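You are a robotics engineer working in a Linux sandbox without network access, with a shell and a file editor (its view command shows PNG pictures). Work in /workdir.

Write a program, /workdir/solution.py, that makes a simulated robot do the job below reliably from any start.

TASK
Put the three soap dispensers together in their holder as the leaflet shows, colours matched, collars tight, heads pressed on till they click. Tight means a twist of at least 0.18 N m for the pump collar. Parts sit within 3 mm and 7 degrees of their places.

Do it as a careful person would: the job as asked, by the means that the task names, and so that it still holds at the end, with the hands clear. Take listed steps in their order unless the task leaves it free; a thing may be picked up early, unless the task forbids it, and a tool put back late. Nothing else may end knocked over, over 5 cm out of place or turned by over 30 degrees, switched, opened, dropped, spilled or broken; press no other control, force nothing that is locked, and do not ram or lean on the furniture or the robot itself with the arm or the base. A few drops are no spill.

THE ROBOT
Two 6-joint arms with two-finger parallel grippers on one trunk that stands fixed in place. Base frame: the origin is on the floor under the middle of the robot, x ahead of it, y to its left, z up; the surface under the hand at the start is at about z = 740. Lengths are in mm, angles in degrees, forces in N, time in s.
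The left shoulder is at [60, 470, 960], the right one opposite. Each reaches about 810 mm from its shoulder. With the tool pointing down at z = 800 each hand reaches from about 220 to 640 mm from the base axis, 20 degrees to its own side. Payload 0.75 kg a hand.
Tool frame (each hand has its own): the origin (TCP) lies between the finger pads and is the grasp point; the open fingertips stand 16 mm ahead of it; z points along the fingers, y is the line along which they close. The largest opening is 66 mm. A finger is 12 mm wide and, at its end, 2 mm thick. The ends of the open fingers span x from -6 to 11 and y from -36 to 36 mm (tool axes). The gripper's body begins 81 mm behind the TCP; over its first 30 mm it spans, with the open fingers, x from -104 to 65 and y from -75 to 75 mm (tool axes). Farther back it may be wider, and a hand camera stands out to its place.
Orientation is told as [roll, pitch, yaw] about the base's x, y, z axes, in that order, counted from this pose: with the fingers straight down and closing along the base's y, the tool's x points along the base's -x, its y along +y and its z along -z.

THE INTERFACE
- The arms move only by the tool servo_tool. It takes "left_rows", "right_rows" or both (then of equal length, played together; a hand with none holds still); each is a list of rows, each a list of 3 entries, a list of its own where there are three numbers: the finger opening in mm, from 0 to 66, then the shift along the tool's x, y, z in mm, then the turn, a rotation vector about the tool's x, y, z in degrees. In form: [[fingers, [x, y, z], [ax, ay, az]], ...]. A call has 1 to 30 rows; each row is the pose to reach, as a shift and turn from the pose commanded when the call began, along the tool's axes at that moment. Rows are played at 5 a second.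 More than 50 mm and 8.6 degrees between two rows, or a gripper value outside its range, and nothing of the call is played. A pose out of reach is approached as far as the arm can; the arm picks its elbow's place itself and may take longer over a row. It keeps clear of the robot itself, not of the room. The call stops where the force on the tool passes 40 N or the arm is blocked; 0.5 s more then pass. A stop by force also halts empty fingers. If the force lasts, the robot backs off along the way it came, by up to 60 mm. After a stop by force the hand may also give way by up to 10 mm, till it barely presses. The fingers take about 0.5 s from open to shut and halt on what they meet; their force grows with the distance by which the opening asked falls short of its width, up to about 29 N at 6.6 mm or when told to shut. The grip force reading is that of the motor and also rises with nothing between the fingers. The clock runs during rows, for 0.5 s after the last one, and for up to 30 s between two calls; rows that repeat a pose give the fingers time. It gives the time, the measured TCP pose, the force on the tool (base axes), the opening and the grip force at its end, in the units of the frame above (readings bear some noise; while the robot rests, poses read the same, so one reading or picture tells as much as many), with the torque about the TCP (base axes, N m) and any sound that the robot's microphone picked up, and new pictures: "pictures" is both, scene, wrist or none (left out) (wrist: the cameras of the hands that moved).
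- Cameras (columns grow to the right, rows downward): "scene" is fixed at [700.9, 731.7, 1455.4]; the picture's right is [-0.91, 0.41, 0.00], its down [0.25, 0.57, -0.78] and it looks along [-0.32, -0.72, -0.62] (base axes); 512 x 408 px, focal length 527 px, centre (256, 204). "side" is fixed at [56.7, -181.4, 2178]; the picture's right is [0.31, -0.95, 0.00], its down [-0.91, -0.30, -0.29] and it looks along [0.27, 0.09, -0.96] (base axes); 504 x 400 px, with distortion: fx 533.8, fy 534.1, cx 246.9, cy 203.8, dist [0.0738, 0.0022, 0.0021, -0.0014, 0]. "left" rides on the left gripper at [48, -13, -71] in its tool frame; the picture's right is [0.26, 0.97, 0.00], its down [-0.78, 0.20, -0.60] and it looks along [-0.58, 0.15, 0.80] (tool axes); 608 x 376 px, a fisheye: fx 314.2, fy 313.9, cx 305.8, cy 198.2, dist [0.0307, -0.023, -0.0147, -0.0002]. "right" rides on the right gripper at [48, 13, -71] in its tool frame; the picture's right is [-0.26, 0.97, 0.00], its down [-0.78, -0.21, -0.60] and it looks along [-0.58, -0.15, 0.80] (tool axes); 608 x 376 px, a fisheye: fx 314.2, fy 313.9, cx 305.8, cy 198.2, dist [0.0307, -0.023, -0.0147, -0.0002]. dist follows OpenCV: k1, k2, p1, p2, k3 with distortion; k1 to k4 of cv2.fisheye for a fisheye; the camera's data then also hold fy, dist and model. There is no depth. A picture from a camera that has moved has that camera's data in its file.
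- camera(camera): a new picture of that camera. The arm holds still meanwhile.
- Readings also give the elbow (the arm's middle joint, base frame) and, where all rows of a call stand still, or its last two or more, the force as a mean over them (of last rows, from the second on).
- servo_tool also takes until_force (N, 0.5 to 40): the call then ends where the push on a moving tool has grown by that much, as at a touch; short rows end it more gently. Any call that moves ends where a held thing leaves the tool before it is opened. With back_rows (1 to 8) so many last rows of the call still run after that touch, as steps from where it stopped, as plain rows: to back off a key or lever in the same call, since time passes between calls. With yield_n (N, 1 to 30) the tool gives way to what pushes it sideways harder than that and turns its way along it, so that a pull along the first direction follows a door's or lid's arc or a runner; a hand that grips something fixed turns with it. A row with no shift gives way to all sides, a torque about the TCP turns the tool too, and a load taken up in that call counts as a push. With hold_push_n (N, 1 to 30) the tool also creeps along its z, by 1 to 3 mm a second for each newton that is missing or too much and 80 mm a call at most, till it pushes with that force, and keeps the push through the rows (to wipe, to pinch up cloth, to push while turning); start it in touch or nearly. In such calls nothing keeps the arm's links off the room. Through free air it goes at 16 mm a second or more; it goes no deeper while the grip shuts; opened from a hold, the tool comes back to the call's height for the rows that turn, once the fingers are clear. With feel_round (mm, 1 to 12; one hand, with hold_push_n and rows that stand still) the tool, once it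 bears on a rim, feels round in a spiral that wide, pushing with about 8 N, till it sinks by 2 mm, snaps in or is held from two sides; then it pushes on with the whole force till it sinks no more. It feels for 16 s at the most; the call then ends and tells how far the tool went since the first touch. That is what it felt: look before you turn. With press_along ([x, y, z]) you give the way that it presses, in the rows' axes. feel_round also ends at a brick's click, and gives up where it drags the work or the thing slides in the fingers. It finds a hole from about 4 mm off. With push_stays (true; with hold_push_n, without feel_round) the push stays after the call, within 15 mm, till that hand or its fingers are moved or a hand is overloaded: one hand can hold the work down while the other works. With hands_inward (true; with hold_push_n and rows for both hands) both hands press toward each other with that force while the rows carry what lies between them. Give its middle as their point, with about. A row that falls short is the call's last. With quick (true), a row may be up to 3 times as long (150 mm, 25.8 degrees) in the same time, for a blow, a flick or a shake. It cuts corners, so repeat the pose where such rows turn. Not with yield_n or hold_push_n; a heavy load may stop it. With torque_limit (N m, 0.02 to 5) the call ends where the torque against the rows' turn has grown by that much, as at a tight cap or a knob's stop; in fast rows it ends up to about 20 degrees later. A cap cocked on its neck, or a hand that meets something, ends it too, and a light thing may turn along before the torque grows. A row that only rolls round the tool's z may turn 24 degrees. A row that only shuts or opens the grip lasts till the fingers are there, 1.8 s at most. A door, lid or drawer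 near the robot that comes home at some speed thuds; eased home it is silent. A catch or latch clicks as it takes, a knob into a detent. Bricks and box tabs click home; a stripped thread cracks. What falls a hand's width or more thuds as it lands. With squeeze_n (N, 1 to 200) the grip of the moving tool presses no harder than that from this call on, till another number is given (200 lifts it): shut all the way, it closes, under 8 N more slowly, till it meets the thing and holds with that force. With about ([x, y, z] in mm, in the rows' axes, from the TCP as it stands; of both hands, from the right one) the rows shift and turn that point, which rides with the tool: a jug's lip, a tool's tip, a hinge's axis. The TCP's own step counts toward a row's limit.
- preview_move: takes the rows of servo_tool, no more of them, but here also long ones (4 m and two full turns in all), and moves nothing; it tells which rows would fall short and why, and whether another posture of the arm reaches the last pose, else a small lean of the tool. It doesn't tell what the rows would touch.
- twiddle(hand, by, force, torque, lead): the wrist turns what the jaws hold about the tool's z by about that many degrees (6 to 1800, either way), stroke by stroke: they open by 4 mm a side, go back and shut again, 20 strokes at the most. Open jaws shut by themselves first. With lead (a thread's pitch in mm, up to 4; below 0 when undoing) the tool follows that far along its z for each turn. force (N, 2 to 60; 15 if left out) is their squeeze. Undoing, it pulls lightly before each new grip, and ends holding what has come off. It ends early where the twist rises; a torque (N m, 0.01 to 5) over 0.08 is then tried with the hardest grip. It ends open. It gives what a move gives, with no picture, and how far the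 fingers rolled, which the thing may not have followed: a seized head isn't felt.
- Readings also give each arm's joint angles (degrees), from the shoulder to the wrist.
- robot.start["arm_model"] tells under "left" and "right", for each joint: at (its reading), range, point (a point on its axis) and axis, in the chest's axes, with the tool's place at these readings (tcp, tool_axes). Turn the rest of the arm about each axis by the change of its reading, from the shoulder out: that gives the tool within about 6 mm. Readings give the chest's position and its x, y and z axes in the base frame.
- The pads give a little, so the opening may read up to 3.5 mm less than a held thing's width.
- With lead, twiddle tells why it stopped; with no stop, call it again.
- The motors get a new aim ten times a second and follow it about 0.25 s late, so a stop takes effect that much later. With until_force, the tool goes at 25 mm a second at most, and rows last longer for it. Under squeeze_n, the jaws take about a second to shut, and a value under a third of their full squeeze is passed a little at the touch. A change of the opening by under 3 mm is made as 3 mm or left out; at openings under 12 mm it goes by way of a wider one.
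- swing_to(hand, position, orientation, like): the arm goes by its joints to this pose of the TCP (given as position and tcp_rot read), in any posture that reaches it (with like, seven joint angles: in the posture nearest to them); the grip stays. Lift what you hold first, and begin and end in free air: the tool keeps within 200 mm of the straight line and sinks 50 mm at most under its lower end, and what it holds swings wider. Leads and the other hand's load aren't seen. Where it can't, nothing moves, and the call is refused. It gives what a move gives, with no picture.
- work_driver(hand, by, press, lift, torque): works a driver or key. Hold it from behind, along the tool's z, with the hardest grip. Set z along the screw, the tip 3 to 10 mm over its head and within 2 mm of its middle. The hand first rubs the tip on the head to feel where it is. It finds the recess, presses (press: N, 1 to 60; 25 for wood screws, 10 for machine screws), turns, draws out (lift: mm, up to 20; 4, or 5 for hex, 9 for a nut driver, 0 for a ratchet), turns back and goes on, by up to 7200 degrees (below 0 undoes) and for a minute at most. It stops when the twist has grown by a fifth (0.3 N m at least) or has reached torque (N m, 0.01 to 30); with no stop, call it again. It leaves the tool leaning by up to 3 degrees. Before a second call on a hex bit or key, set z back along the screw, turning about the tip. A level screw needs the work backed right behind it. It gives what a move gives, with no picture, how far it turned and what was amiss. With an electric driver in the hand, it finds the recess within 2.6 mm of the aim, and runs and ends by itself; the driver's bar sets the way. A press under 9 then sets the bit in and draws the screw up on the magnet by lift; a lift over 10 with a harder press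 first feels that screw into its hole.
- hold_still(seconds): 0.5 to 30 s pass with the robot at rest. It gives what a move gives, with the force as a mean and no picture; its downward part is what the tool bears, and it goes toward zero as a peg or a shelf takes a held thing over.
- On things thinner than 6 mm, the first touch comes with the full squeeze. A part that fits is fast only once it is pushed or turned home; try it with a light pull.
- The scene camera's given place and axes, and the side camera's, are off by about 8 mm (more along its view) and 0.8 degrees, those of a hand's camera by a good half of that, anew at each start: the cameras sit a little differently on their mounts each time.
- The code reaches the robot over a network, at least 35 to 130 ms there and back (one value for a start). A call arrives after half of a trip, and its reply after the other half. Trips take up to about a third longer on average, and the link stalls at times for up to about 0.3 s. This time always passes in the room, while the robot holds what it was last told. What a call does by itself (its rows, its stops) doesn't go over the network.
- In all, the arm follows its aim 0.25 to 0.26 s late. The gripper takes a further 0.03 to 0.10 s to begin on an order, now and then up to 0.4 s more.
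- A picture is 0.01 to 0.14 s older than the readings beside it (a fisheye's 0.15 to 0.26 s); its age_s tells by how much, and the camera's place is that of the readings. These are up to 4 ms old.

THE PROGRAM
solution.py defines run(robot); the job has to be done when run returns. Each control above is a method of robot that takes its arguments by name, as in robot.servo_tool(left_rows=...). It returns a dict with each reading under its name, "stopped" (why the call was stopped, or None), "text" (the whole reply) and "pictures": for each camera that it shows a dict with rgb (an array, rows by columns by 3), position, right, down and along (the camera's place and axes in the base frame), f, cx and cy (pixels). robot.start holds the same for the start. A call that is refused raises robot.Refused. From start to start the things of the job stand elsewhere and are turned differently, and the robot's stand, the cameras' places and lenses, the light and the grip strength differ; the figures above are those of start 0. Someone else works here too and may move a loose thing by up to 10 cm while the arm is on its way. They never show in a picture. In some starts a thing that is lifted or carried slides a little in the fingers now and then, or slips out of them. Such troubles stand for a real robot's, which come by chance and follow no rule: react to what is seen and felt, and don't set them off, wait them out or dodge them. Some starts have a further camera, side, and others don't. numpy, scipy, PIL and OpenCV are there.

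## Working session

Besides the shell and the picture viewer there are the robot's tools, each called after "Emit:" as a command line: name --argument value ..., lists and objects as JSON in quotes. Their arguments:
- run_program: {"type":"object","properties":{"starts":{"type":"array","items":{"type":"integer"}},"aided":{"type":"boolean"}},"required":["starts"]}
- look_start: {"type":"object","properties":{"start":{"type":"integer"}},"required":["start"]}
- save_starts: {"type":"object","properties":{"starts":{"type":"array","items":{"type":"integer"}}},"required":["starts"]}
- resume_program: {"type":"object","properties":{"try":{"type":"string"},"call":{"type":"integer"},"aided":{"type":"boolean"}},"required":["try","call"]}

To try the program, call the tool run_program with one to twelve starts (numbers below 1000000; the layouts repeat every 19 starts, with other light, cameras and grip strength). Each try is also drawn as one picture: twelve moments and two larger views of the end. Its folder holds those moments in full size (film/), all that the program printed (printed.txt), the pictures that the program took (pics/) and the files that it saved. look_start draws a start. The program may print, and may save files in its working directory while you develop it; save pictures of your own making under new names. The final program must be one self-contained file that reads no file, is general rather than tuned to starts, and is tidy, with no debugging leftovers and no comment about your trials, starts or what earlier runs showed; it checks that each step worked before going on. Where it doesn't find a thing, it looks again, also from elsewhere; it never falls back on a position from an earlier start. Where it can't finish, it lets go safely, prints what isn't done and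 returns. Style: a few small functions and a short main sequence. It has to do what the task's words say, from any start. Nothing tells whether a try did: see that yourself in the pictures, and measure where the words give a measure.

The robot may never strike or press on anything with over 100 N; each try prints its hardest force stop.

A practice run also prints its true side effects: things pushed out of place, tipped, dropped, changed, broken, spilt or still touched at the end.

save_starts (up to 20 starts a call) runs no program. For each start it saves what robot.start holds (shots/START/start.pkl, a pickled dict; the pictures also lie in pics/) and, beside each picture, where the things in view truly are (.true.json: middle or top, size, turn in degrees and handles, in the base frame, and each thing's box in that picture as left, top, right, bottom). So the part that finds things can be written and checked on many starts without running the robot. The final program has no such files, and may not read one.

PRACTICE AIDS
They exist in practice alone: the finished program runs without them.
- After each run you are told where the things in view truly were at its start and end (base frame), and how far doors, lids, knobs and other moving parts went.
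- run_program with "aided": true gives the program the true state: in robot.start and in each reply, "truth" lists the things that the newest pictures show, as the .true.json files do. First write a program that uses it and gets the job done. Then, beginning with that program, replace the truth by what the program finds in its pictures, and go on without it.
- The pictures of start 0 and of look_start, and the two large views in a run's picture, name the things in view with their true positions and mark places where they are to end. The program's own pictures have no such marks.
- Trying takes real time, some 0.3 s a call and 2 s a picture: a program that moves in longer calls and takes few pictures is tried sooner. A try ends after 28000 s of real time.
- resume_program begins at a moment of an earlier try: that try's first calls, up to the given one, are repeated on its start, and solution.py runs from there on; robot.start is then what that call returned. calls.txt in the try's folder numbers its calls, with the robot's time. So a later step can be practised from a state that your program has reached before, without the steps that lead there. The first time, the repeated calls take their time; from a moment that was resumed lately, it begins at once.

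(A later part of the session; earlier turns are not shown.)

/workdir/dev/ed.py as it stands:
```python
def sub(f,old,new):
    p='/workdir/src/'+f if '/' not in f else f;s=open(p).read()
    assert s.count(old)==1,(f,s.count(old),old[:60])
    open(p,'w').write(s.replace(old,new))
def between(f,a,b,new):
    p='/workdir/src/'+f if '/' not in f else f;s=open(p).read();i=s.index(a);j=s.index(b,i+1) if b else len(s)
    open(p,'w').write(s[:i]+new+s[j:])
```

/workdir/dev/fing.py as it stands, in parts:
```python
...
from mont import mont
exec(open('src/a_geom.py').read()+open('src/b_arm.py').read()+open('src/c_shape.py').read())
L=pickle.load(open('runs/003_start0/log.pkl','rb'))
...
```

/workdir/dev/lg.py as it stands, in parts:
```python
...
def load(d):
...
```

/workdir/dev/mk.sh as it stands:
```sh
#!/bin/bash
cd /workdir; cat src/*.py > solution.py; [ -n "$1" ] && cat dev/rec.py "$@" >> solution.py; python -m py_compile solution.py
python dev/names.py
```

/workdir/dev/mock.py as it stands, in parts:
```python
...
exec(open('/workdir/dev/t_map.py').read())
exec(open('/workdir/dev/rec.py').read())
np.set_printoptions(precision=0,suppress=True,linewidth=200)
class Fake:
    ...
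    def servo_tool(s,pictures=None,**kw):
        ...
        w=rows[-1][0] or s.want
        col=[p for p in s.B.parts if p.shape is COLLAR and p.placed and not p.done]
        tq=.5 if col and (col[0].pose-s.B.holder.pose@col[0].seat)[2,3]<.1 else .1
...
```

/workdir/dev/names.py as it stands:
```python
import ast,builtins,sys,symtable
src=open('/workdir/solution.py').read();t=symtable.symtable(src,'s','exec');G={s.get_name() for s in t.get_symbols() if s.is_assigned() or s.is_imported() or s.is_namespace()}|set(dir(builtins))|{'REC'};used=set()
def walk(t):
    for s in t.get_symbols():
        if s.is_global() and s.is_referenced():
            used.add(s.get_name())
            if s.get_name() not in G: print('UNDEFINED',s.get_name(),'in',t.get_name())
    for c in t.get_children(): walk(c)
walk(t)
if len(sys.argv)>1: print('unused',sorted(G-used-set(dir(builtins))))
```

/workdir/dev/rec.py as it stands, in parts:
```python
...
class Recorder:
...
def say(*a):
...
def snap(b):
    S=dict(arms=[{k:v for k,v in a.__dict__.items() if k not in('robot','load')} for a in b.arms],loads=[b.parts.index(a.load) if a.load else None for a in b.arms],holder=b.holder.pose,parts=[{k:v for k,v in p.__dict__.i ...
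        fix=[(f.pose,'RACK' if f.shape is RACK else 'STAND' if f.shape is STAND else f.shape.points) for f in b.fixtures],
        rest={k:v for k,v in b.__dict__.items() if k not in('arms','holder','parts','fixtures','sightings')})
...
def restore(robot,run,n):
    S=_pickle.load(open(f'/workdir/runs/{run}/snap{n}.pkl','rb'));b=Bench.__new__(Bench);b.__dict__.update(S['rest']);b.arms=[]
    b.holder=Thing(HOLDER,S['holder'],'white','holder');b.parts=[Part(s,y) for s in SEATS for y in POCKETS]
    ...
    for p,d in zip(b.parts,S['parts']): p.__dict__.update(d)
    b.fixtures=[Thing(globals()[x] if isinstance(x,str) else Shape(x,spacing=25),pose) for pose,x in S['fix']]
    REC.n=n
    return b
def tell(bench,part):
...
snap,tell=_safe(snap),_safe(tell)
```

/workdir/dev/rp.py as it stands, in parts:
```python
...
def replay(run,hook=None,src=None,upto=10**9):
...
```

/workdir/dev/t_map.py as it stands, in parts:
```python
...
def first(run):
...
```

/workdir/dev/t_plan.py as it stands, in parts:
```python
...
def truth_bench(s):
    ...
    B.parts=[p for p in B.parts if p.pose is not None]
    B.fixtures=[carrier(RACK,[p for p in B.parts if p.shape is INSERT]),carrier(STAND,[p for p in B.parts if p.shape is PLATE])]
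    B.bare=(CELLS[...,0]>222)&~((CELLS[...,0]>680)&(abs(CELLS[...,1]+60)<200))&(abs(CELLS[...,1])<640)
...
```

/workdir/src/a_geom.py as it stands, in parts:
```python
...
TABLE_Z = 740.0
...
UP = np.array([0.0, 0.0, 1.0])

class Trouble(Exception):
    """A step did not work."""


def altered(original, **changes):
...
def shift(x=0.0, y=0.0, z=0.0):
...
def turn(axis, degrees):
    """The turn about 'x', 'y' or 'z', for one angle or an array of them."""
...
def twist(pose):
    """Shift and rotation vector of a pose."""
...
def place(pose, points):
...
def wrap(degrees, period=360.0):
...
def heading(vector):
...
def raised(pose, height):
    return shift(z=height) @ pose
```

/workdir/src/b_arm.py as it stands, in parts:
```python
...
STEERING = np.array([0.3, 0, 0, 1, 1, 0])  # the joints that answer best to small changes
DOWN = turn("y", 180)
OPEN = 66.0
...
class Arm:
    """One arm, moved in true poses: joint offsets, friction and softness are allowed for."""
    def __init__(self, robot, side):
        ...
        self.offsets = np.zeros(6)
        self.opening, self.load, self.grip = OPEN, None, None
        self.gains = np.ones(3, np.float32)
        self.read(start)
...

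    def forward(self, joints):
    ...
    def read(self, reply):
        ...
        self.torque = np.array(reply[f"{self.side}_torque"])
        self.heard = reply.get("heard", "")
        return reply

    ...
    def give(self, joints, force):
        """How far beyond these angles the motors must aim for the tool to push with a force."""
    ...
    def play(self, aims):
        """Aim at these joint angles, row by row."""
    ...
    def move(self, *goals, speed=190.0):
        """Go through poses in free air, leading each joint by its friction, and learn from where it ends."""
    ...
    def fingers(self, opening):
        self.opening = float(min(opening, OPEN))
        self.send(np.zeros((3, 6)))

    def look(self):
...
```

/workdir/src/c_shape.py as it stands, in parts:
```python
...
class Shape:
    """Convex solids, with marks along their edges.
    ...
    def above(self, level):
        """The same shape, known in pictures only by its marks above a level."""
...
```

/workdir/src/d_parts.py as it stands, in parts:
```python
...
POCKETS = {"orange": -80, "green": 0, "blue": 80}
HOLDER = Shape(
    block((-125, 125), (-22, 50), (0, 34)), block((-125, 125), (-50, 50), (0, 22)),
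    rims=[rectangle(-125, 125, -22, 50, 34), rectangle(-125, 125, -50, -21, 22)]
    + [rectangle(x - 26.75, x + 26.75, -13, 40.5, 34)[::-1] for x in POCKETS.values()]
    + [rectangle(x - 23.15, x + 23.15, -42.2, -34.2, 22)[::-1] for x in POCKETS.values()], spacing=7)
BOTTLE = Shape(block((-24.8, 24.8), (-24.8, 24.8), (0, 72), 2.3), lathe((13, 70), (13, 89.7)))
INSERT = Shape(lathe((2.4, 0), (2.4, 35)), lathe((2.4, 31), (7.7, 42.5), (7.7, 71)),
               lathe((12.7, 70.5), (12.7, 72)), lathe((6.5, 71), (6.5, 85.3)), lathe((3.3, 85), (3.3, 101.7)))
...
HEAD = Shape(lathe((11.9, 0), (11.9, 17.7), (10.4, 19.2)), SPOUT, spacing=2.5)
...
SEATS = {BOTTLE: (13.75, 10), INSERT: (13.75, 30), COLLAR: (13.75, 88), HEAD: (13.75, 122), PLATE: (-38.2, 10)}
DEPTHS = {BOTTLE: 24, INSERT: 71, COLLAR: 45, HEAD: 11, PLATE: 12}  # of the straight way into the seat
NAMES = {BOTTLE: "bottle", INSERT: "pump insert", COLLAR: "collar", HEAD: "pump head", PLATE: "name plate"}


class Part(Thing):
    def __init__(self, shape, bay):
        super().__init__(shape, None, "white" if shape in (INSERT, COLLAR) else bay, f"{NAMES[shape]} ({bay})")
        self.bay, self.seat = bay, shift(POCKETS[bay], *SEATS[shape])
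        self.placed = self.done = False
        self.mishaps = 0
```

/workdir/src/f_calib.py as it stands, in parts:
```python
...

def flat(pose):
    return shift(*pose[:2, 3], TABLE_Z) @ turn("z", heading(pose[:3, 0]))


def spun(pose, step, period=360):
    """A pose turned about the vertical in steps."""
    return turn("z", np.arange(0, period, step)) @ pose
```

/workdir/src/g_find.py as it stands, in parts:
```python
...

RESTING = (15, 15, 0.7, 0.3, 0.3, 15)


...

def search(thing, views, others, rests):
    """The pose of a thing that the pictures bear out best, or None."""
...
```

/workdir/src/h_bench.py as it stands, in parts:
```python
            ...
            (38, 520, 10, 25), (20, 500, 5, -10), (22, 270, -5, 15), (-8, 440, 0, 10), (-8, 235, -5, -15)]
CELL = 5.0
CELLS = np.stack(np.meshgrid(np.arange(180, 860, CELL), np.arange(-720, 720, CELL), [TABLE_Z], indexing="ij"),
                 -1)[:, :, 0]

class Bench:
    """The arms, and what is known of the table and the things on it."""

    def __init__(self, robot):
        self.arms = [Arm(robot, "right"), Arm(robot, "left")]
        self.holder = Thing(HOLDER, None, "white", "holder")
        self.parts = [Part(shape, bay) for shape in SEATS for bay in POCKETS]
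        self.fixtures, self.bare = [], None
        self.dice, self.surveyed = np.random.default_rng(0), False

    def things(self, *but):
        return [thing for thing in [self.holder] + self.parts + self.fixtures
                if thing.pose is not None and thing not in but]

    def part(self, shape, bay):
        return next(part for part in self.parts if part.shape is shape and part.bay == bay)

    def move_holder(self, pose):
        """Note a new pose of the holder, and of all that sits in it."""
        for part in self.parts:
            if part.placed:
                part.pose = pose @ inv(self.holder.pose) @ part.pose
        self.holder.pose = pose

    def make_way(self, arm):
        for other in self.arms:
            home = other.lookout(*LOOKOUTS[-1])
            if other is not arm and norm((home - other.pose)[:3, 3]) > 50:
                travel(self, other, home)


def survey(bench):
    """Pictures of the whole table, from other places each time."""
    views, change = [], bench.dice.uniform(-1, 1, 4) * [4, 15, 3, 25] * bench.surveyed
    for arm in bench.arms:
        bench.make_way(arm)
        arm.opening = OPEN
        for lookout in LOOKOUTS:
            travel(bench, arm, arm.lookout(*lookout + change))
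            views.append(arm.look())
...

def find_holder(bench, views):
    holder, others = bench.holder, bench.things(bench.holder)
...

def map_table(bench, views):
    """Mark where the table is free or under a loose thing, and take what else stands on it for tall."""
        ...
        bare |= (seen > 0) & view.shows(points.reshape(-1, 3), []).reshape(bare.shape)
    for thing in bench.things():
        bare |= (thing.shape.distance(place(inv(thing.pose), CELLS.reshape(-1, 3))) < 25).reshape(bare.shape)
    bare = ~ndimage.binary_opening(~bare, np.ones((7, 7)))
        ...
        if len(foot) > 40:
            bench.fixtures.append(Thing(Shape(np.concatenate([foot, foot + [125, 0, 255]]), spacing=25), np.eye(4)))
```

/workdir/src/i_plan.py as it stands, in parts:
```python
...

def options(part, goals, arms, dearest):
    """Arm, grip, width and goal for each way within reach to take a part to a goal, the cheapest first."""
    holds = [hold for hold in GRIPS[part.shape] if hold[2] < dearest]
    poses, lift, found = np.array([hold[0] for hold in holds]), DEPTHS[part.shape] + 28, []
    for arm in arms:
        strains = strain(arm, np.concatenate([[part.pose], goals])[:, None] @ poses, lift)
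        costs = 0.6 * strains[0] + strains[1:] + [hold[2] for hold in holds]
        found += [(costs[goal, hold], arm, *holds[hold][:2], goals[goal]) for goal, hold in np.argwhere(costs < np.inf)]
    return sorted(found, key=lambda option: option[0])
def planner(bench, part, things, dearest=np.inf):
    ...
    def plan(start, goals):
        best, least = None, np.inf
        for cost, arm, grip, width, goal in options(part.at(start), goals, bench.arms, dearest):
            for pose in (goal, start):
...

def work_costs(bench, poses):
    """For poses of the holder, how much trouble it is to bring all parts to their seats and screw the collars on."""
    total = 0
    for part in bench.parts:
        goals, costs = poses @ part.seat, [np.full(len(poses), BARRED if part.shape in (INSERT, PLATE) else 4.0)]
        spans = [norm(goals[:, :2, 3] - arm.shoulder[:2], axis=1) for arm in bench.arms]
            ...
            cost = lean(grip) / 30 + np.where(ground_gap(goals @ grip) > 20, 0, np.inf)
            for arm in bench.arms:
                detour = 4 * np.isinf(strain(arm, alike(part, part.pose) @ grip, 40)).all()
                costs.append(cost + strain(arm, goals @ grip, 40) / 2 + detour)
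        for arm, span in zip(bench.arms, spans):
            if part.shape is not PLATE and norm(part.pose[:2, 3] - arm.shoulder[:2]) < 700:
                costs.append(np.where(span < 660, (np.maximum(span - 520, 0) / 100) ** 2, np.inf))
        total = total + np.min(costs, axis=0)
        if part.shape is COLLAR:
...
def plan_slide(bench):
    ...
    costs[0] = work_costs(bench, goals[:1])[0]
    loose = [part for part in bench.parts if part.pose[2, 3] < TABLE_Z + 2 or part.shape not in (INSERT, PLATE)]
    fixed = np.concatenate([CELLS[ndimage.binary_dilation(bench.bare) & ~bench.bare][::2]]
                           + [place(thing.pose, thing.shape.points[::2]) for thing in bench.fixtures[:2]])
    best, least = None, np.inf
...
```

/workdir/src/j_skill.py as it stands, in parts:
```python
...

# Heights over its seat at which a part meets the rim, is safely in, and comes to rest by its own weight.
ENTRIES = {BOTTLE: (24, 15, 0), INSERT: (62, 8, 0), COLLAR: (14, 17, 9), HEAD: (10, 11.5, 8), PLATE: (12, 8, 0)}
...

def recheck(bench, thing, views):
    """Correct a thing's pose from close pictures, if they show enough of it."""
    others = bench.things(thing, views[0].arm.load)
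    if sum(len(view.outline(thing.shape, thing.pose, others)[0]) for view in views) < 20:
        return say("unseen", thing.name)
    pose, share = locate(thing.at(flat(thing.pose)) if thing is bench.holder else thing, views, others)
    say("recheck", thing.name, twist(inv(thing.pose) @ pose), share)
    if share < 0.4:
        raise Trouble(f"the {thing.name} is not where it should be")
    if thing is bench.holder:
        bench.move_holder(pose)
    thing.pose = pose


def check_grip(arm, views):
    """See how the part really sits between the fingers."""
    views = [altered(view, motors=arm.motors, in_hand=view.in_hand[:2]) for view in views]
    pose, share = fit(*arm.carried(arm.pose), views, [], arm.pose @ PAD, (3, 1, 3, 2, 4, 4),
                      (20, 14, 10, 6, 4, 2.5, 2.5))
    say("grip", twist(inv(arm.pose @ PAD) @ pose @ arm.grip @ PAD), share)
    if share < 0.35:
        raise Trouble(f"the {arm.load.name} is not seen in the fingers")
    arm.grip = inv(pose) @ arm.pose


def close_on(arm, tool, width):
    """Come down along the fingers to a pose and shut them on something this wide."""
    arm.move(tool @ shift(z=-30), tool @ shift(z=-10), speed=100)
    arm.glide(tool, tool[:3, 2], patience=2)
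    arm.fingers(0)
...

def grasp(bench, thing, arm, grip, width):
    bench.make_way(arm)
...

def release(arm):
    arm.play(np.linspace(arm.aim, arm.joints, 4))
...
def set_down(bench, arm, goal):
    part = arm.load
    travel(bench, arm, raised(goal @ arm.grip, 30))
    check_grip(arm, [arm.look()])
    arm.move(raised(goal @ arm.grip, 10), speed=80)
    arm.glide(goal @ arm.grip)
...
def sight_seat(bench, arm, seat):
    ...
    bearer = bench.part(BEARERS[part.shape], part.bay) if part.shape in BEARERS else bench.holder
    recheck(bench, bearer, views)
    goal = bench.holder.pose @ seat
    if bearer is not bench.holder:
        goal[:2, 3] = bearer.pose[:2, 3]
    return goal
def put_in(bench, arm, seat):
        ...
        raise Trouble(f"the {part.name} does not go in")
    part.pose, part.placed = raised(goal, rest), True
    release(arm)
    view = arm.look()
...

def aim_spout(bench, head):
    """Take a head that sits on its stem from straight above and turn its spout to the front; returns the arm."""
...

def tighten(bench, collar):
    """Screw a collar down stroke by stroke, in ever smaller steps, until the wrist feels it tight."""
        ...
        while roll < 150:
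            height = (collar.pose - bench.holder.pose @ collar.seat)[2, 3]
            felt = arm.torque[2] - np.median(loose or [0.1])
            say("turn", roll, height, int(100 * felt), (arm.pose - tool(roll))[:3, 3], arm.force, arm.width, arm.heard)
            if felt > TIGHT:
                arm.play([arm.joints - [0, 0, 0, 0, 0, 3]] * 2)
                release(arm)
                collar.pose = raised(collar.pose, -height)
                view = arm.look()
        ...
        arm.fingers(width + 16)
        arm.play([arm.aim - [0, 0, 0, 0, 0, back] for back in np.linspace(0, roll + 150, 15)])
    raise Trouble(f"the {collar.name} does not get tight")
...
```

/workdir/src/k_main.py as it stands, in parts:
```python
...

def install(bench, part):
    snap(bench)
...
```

```bash
cd /workdir && cat > /tmp/e.py <<'E'
exec(open('/workdir/dev/ed.py').read())
sub('a_geom.py','class Trouble(Exception):','class Trouble(RuntimeError):')
sub('b_arm.py','''        self.opening, self.load, self.grip = OPEN, None, None
''','''        self.opening, self.load, self.grip, self.clicked = OPEN, None, None, False
''')
sub('b_arm.py','''        self.heard = reply.get("heard", "")
''','''        self.clicked |= any(sound in str(reply.get("heard")) for sound in ("snap", "click"))
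''')
sub('b_arm.py','''        self.opening = float(min(opening, OPEN))
''','''        self.opening, self.clicked = float(min(opening, OPEN)), False
''')
between('d_parts.py','DEPTHS =',None,'''DEPTHS = {BOTTLE: 24, INSERT: 71, COLLAR: 45, HEAD: 11, PLATE: 12}  # of the straight way into the seat
# Heights over its seat at which a part meets the rim, may be let go, and comes to rest by its own weight.
ENTRIES = {BOTTLE: (24, 12, 0), INSERT: (62, 8, 0), COLLAR: (14, 17, 9), HEAD: (10, 11.5, 8), PLATE: (12, 6, 0)}
NAMES = {BOTTLE: "bottle", INSERT: "pump insert", COLLAR: "collar", HEAD: "pump head", PLATE: "name plate"}


class Part(Thing):
    def __init__(self, shape, bay):
        super().__init__(shape, None, "white" if shape in (INSERT, COLLAR) else bay, f"{NAMES[shape]} ({bay})")
        self.bay, self.seat = bay, shift(POCKETS[bay], *SEATS[shape])
        self.done, self.mishaps = False, 0


''')
sub('g_find.py','''RESTING = (15, 15, 0.7, 0.3, 0.3, 15)
''','''RESTING = (15, 15, 0.7, 0.3, 0.3, 15)  # how far a pose may be off, in shifts and turns
PERCHED = (8, 8, 8, 4, 4, 15)
''')
sub('g_find.py','''def search(''','''def track(thing, views, others):
    """The pose of a thing that may have shifted, risen or tilted a little, or None if it is gone."""
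    best, best_share = None, 0.4
    for x, y in itertools.product((0, -7, 7), repeat=2):
        for spread in (RESTING, PERCHED):
            pose, share = locate(thing.at(shift(x, y) @ thing.pose), views, others, spread)
            say("   track", thing.name, x, y, twist(inv(thing.pose) @ pose), share)
            if share > best_share + 0.12:
                best, best_share = pose, share
            best_share = max(best_share, 0.52)
        if best is not None:
            break
    return best


def search(''')
between('h_bench.py','class Bench','    def make_way','''class Bench:
    """The arms, what is known of the table and the things on it, and what is still to do."""

    def __init__(self, robot):
        self.arms = [Arm(robot, "right"), Arm(robot, "left")]
        self.holder = Thing(HOLDER, None, "white", "holder")
        self.parts = [Part(shape, bay) for shape in SEATS for bay in POCKETS]
        self.fixtures, self.bare, self.given_up = {}, None, []
        self.dice, self.surveyed = np.random.default_rng(0), False

    @property
    def todo(self):
        return [part for part in self.parts if not part.done and part not in self.given_up]

    def give_up(self, part):
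        """Leave out a part and those that would go on top of it."""
        self.given_up += [part] + [other for other in self.parts[self.parts.index(part):]
                                   if other.bay == part.bay and other.shape is not PLATE]

    def things(self, *but):
        return [thing for thing in [self.holder, *self.parts, *self.fixtures.values()]
                if thing.pose is not None and thing not in but]

    def part(self, shape, bay):
        return next(part for part in self.parts if part.shape is shape and part.bay == bay)

    def height(self, part):
        """How high a part sits over its seat; infinite if it is elsewhere or askew."""
        offset = inv(self.holder.pose @ part.seat) @ part.pose
        return offset[2, 3] if norm(offset[:2, 3]) < 8 and offset[2, 2] > 0.95 else np.inf

    def move_holder(self, pose):
        """Note a new pose of the holder, and of all that sits in it."""
        for part in self.parts:
            if part.pose is not None and self.height(part) < np.inf:
                part.pose = pose @ inv(self.holder.pose) @ part.pose
        self.holder.pose = pose

''')
between('h_bench.py','def find_holder','def map_table','''def find_again(bench, thing, pose, views):
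    others = bench.things(thing)
    return track(thing.at(pose), best_views(thing.at(pose), views, others), others)


def find_holder(bench, views):
    holder = bench.holder
    pose = find_again(bench, holder, holder.pose, views)
    pose = search(holder, views, [], upright(HOLDER)) if pose is None else pose
    if pose is None:
        raise Trouble("the holder is not found")
    bench.move_holder(flat(pose))


def find_part(bench, part, views):
    """Seek a part in its rack or stand, on the table, and in its seat."""
    base, foot, hidden = CARRIERS.get(part.shape, (None, 0, 0))
    top = Thing(part.shape.above(hidden - foot), None, part.colour)
    pose = search(top, views, bench.things(bench.fixtures.get(base)), upright(part.shape, foot))
    if pose is None and part.mishaps:
        pose = find_again(bench, part, raised(bench.holder.pose @ part.seat, ENTRIES[part.shape][2]), views)
    return pose


def find_parts(bench, views):
    for part in bench.todo:
        if part.pose is not None:
            part.pose = find_again(bench, part, part.pose, views)
    for shape in (BOTTLE, INSERT, PLATE, HEAD, COLLAR):
        missing = [part for part in bench.todo if part.shape is shape and part.pose is None]
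        for part in missing:
            part.pose = find_part(bench, part, views)
        found = [part for part in bench.things() if part.shape is shape]
        if shape in CARRIERS and len(found) == 3 and (len(missing) == 3 or CARRIERS[shape][0] not in bench.fixtures):
            bench.fixtures[CARRIERS[shape][0]] = carrier(CARRIERS[shape][0], found)


def take_stock(bench):
    """Look the table over until all is found; what stays hidden is left out."""
    for _ in range(4):
        views = survey(bench)
        if bench.holder.pose is None:
            calibrate(bench, views)
        else:
            find_holder(bench, views)
        find_parts(bench, views)
        missing = [part for part in bench.todo if part.pose is None]
        say("MISSING", [part.name for part in missing])
        if not missing:
            break
    for part in missing:
        print(f"The {part.name} is not found.")
        bench.give_up(part)
    if bench.bare is None:
        map_table(bench, views)


''')
sub('h_bench.py','''            bench.fixtures.append(Thing(Shape(np.concatenate([foot, foot + [125, 0, 255]]), spacing=25), np.eye(4)))
''','''            shape = Shape(np.concatenate([foot, foot + [125, 0, 255]]), spacing=25)
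            bench.fixtures[shape] = Thing(shape, np.eye(4))
''')
sub('h_bench.py','CELL = 5.0\n','''CARRIERS = {INSERT: (RACK, 12, 82), PLATE: (STAND, 4, 15)}  # with the heights of the part's foot and of the rim
CELL = 5.0
''')
sub('i_plan.py','for thing in bench.fixtures[:2]])','for thing in bench.things()\n                              if thing.shape in (RACK, STAND)])')
sub('i_plan.py','''    total = 0
    for part in bench.parts:''','''    total = np.zeros(len(poses))
    for part in bench.todo:''')
sub('i_plan.py','total = total + np.min','total += np.min')
sub('i_plan.py','loose = [part for part in bench.parts if','loose = [part for part in bench.todo if')
sub('i_plan.py','def options(part, goals, arms, dearest):','def options(bench, part, start, goals, dearest):')
sub('i_plan.py','''    """Arm, grip, width and goal for each way within reach to take a part to a goal, the cheapest first."""''','''    """Arm, grip, width and goal for each way to take a part to a goal, the cheapest first; mishaps shuffle them."""''')
sub('i_plan.py','''    for arm in arms:
        strains = strain(arm, np.concatenate([[part.pose], goals])[:, None] @ poses, lift)
        costs = 0.6 * strains[0] + strains[1:] + [hold[2] for hold in holds]
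''','''    for arm in bench.arms:
        strains = strain(arm, np.concatenate([[start], goals])[:, None] @ poses, lift)
        costs = 0.6 * strains[0] + strains[1:] + [hold[2] + part.mishaps * bench.dice.random() for hold in holds]
''')
sub('i_plan.py','options(part.at(start), goals, bench.arms, dearest)','options(bench, part, start, goals, dearest)')
between('j_skill.py','# Heights over','BEARERS','')
between('j_skill.py','def recheck','def close_on','''def recheck(bench, thing, views):
    """Correct a thing's pose from close pictures, if they show enough of it."""
    others = bench.things(thing, views[0].arm.load)
    if sum(len(view.outline(thing.shape, thing.pose, others)[0]) for view in views) < 20:
        return say("unseen", thing.name)
    pose = track(thing.at(flat(thing.pose)) if thing is bench.holder else thing, views, others)
    if pose is None:
        raise Trouble(f"the {thing.name} is not where it should be")
    say("recheck", thing.name, twist(inv(thing.pose) @ pose))
    if thing is bench.holder:
        bench.move_holder(pose)
    thing.pose = pose


def check_grip(arm, views):
    """See how the part really sits between the fingers; returns whether it shows there."""
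    views = [altered(view, motors=arm.motors, in_hand=view.in_hand[:2]) for view in views]
    pad, held = arm.pose @ PAD, inv(arm.grip @ PAD)
    for k, (x, z, swing) in enumerate(itertools.product((0, -6, 6), (0, 6), (0, -15, 15))):
        pose, share = fit(arm.load.at(pad @ shift(x, 0, z) @ turn("y", swing) @ held), views, [], pad,
                          (3, 1, 3, 2, 4, 4), (20, 14, 10, 6, 4, 2.5, 2.5))
        say("grip", twist(inv(pad) @ pose @ inv(held)), share)
        if share > (0.6 if k else 0.42):
            arm.grip = inv(pose) @ arm.pose
            return True
    return False


''')
between('j_skill.py','def grasp','def release','''def approach(bench, thing, arm, grip, width):
    bench.make_way(arm)
    arm.opening = opening_for(width)
    travel(bench, arm, thing.pose @ grip @ HOVER)
    recheck(bench, thing, [arm.look()])


def grasp(bench, thing, arm, grip, width):
    """Take hold of a thing; returns the grip as it came out."""
    approach(bench, thing, arm, grip, width)
    close_on(arm, thing.pose @ grip, width)
    return grip @ shift(*(inv(thing.pose @ grip) @ arm.pose)[:3, 3] * [1, 0, 1])


def lift_for(part):
    return 20 + DEPTHS[part.shape] * (part.shape in CARRIERS)


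def pick_up(bench, part, arm, grip, width):
    arm.grip = grasp(bench, part, arm, grip, width)
    arm.load = part
    arm.move(raised(arm.pose, lift_for(part)), speed=80)


''')
sub('j_skill.py','raised(goal @ arm.grip, 30))','raised(goal @ arm.grip, lift_for(part) + 10))')
sub('j_skill.py','raised(goal @ arm.grip, 10), speed=80)','raised(goal @ arm.grip, lift_for(part) - 10), speed=80)')
sub('j_skill.py','''    check_grip(arm, views)
    bearer''','''    if not check_grip(arm, views):
        raise Trouble(f"the {part.name} is not seen in the fingers")
    bearer''')
sub('j_skill.py','goal[:2, 3] = bearer.pose[:2, 3]','goal[:2, 3] = place(bearer.pose, 2 * bearer.shape.middle)[:2]')
sub('j_skill.py','''    part.pose, part.placed = raised(goal, rest), True
''','''    part.done = part.shape is HEAD and arm.clicked
    part.pose = goal if part.done else raised(goal, rest)
''')
between('j_skill.py','def aim_spout','def tighten','''def press(arm):
    """Push straight down, harder and harder; returns whether it has clicked."""
    joints = arm.joints
    for force in range(12, 50, 4):
        if not arm.clicked:
            arm.play(np.linspace(arm.aim, joints + arm.give(joints, -force * UP), 4))
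            say("press", force, (arm.pose - arm.forward(joints))[:3, 3], arm.force, arm.clicked, arm.width)
    return arm.clicked


def press_on(bench, head):
    """Turn a head's spout to the front and press the head down till it clicks, as far as either is needed."""
    def skew():
        return wrap(heading(head.pose[:3, 0]) - heading(bench.holder.pose[:3, 0]))

    plan = planner(bench, head, bench.things(head), STRAIGHT)(head.pose, [head.pose @ turn("z", -skew())])
    if not plan:
        raise Trouble(f"the {head.name} cannot be taken from above")
    arm, grip, width, _ = plan
    approach(bench, head, arm, grip, width)
    for _ in range(4):
        say("skew", skew(), bench.height(head))
        if head.done and abs(skew()) < 3.5:
            return
        head.pose = shift(*head.pose[:3, 3]) @ turn("z", heading(head.pose[:3, 0]))
        close_on(arm, head.pose @ grip, width)
        arm.play(np.linspace(arm.aim, arm.aim + skew() * ROLL, 3 + int(abs(skew()) / 7)))
        head.done = head.done or press(arm) or bench.height(head) < 2.5
        head.pose = raised(head.pose @ turn("z", -skew()), -bench.height(head) * head.done)
        release(arm)
        view = arm.look()
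        tell(bench, head)
        recheck(bench, head, [view])
    raise Trouble(f"the {head.name} does not click on straight")


''')
sub('b_arm.py','DOWN = turn','ROLL = np.eye(6)[5]\nDOWN = turn')
sub('j_skill.py','height = (collar.pose - bench.holder.pose @ collar.seat)[2, 3]','height = bench.height(collar)')
sub('j_skill.py','[arm.joints - [0, 0, 0, 0, 0, 3]]','[arm.joints - 3 * ROLL]')
sub('j_skill.py','arm.play([arm.aim - [0, 0, 0, 0, 0, back] for back in np.linspace(0, roll + 150, 15)])','arm.play(np.linspace(arm.aim, arm.aim - (roll + 150) * ROLL, 15))')
sub('k_main.py','''    for part in bench.parts:
        if not can_take''','''    for part in bench.todo:
        if not can_take''')
between('k_main.py','def install',None,'''def bring_in(bench, part):
    """Take a part to its seat, by way of the table if no one grip will do, until it is seen to sit there."""
    for _ in range(5):
        if bench.height(part) < {COLLAR: 18, HEAD: 12}.get(part.shape, 3):
            return
        plan = planner(bench, part, bench.things(part), MAKESHIFT)(part.pose, alike(part, bench.holder.pose @ part.seat))
        if plan:
            arm, grip, width, goal = plan
            pick_up(bench, part, arm, grip, width)
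            put_in(bench, arm, inv(bench.holder.pose) @ goal)
        else:
            move_aside(bench, part, bench.holder.pose)
    raise Trouble(f"the {part.name} does not stay in its seat")


def install(bench, part):
    snap(bench)
    say("INSTALL", part.name)
    bring_in(bench, part)
    if part.shape is COLLAR:
        tighten(bench, part)
    if part.shape is HEAD:
        press_on(bench, part)
    part.done = bench.height(part) < 3
    if not part.done:
        raise Trouble(f"the {part.name} sits too high")


def assemble(bench):
    take_stock(bench)
    if bench.todo and all(bench.height(part) == np.inf for part in bench.parts if part.pose is not None):
        bring_holder_near(bench)
        clear_round_holder(bench)
    for part in bench.todo:
        install(bench, part)
    for part in bench.parts:
        if part.shape is HEAD and part.done:
            press_on(bench, part)


def let_go(bench):
    """Set down what the hands hold and open them."""
    for arm in bench.arms:
        if arm.load and arm.width > 4:
            set_down(bench, arm, plan_return(bench, arm))
        elif arm.opening == 0:
            release(arm)


def park(bench):
    bench.make_way(None)


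def attempt(step, bench):
    try:
        step(bench)
    except (RuntimeError, ValueError) as trouble:
        say("TROUBLE", trouble, "" if isinstance(trouble, Trouble) else __import__("traceback").format_exc())
        print(f"Trouble: {trouble}.")
        return False
    return True


def note_mishap(bench):
    for part in bench.todo[:1]:
        part.mishaps += 1
        if part.mishaps > 5:
            bench.give_up(part)


def run(robot):
    robot = Recorder(robot)
    bench = Bench(robot)
    for _ in range(14):
        attempt(let_go, bench)
        if attempt(assemble, bench):
            break
        note_mishap(bench)
    attempt(let_go, bench)
    attempt(park, bench)
    print("Not done:", ", ".join(part.name for part in bench.parts if not part.done) or "nothing")
''')
sub('i_plan.py','''def work_costs(''','''def plan_return(bench, arm):
    """Where to set a held part down again: where it was, but a name plate on the bare table."""
    part = arm.load
    for spot in free_spots(bench, part, []) if part.shape is PLATE else []:
        for goal in shift(*spot[:2]) @ spun(shift(z=TABLE_Z), 30):
            if strain(arm, goal @ arm.grip, 50) < 3 and clearance(goal @ arm.grip, OPEN, bench.things(part)) > 8:
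                return goal
    return part.pose


def work_costs(''')
E
python /tmp/e.py; dev/mk.sh /dev/null
```

```text
(no output)
```

```bash
cd /workdir && cat > /tmp/e.py <<'E'
exec(open('/workdir/dev/ed.py').read())
sub('f_calib.py','''def flat(pose):
    return shift(*pose[:2, 3], TABLE_Z) @ turn("z", heading(pose[:3, 0]))


def spun(pose, step, period=360):
    """A pose turned about the vertical in steps."""
    return turn("z", np.arange(0, period, step)) @ pose


''','')
sub('a_geom.py','''    return shift(z=height) @ pose
''','''    return shift(z=height) @ pose


def erect(pose):
    return shift(*pose[:3, 3]) @ turn("z", heading(pose[:3, 0]))


def flat(pose):
    return raised(erect(pose), TABLE_Z - pose[2, 3])


def spun(pose, step, period=360):
    """A pose turned about the vertical in steps."""
    return turn("z", np.arange(0, period, step)) @ pose
''')
sub('j_skill.py','head.pose = shift(*head.pose[:3, 3]) @ turn("z", heading(head.pose[:3, 0]))','head.pose = erect(head.pose)')
sub('j_skill.py','collar.pose = raised(collar.pose, -height)','collar.pose = raised(erect(collar.pose), -height)')
sub('j_skill.py',', arm.width, arm.heard)',', arm.width)')
E
python /tmp/e.py; sed -i 's/p.shape is COLLAR and p.placed and not p.done/p.shape is COLLAR and s.B.height(p)<99 and not p.done/' dev/mock.py
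python - <<'E'
s=open('/workdir/dev/rec.py').read()
s=s.replace("for f in b.fixtures]","for f in b.fixtures.values()]").replace("b.__dict__.update(S['rest']);","b.given_up=[];b.__dict__.update(S['rest']);").replace("for pose,x in S['fix']]\n","for pose,x in S['fix']];b.fixtures={f.shape:f for f in b.fixtures}\n")
open('/workdir/dev/rec.py','w').write(s)
s=open('/workdir/dev/t_plan.py').read().replace(',True)',',MAKESHIFT)').replace("if p.shape is PLATE])]","if p.shape is PLATE])];B.fixtures={f.shape:f for f in B.fixtures}")
open('/workdir/dev/t_plan.py','w').write(s)
E
cat > /tmp/a.py <<'E'
exec(open('/workdir/dev/rp.py').read())
np.set_printoptions(precision=1,suppress=True,linewidth=200)
LOG=[]
say=lambda *a:LOG.append(a)
def hook(G):
    old=G['recheck']
    def rc(bench,thing,views):
        others=bench.things(thing,views[0].arm.load);LOG.clear()
        if sum(len(v.outline(thing.shape,thing.pose,others)[0]) for v in views)>=20:
            p=track(thing,views,others)
            if p is None or len(LOG)>2 or LOG[1][-1]>LOG[0][-1]+.12: print(run,G['REC'].n,thing.name,p is not None and twist(inv(thing.pose)@p),np.array([100*l[-1] for l in LOG]).astype(int))
        old(bench,thing,views)
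    G['recheck']=rc
for run in sys.argv[1:]:
    try: replay(run,hook)
    except Exception as e: print(run,repr(e))
E
dev/mk.sh /dev/null; (python /tmp/a.py 021_start{11,12,15} > /tmp/o1 &  python /tmp/a.py 021_start{4,14,6} >/tmp/o2; wait); cat /tmp/o1 /tmp/o2; python dev/mock.py 020_start11 | tail -5
```

```text
021_start11 434 pump insert (blue) [-0.8 -7.  -0.1 -0.  -0.1  1.3] [ 23  26 100 100]
021_start11 479 pump insert (blue) [-0.8 -6.8 -0.1 -0.  -0.1 -0.5] [ 35  48 100 100]
021_start11 524 pump insert (blue) [-1.  -7.  -0.1 -0.  -0.1 -0.1] [ 27  26 100 100]
Not done: pump insert (blue), collar (orange), collar (green), collar (blue), pump head (orange), pump head (green), pump head (blue), name plate (orange), name plate (green), name plate (blue)
021_start12 831 pump head (blue) [-0.9 -1.1 -0.7  2.  -5.6  0.8] [85 98]
Not done: nothing
021_start15 69 collar (orange) False [5 5 6 8 0 0 6 6 6 6 0 0 6 5 4 5 0 0]
021_start15 277 bottle (orange) [-0.8 -0.2 -1.9 -0.2  0.6 -0.2] [80 93]
021_start4 412 collar (orange) False [0 0 0 0 0 0 0 0 0 0 0 0 0 0 0 0 0 0]
021_start4 614 collar (orange) [-1.1 -0.4 -1.3  1.2 -0.8  0.2] [80 95]
Not done: nothing
021_start14 116 holder False [ 9 10  9 12  9 10  5  9  7  9  8  7  2 10  5  5  9  7]
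021_start14 962 pump head (blue) [-0.7  0.5 -0.8 -5.1 -2.3  0.9] [ 86 100]
021_start14 999 name plate (green) [-0.2  2.4  0.5  2.3  1.  -1.8] [ 87 100]
Not done: nothing
021_start6 295 bottle (green) [-1.5  4.8 -1.3  4.   1.4  1.3] [76 90]
Not done: nothing
742 1083 INSTALL name plate (green)
742 1083 ASIDE name plate (green) [360.  60. 740.   0.   0.  75.]
799 1165 INSTALL name plate (blue)
799 1165 ASIDE name plate (blue) [360.  60. 740.   0.   0.  75.]
Not done: nothing
```

```bash
cd /workdir && cat > /tmp/e.py <<'E'
exec(open('/workdir/dev/ed.py').read())
sub('j_skill.py','''    recheck(bench, bearer, views)
''','''    bearer.pose = erect(bearer.pose)
    recheck(bench, bearer, views)
''')
E
python /tmp/e.py; dev/mk.sh /dev/null
```

```text
(no output)
```

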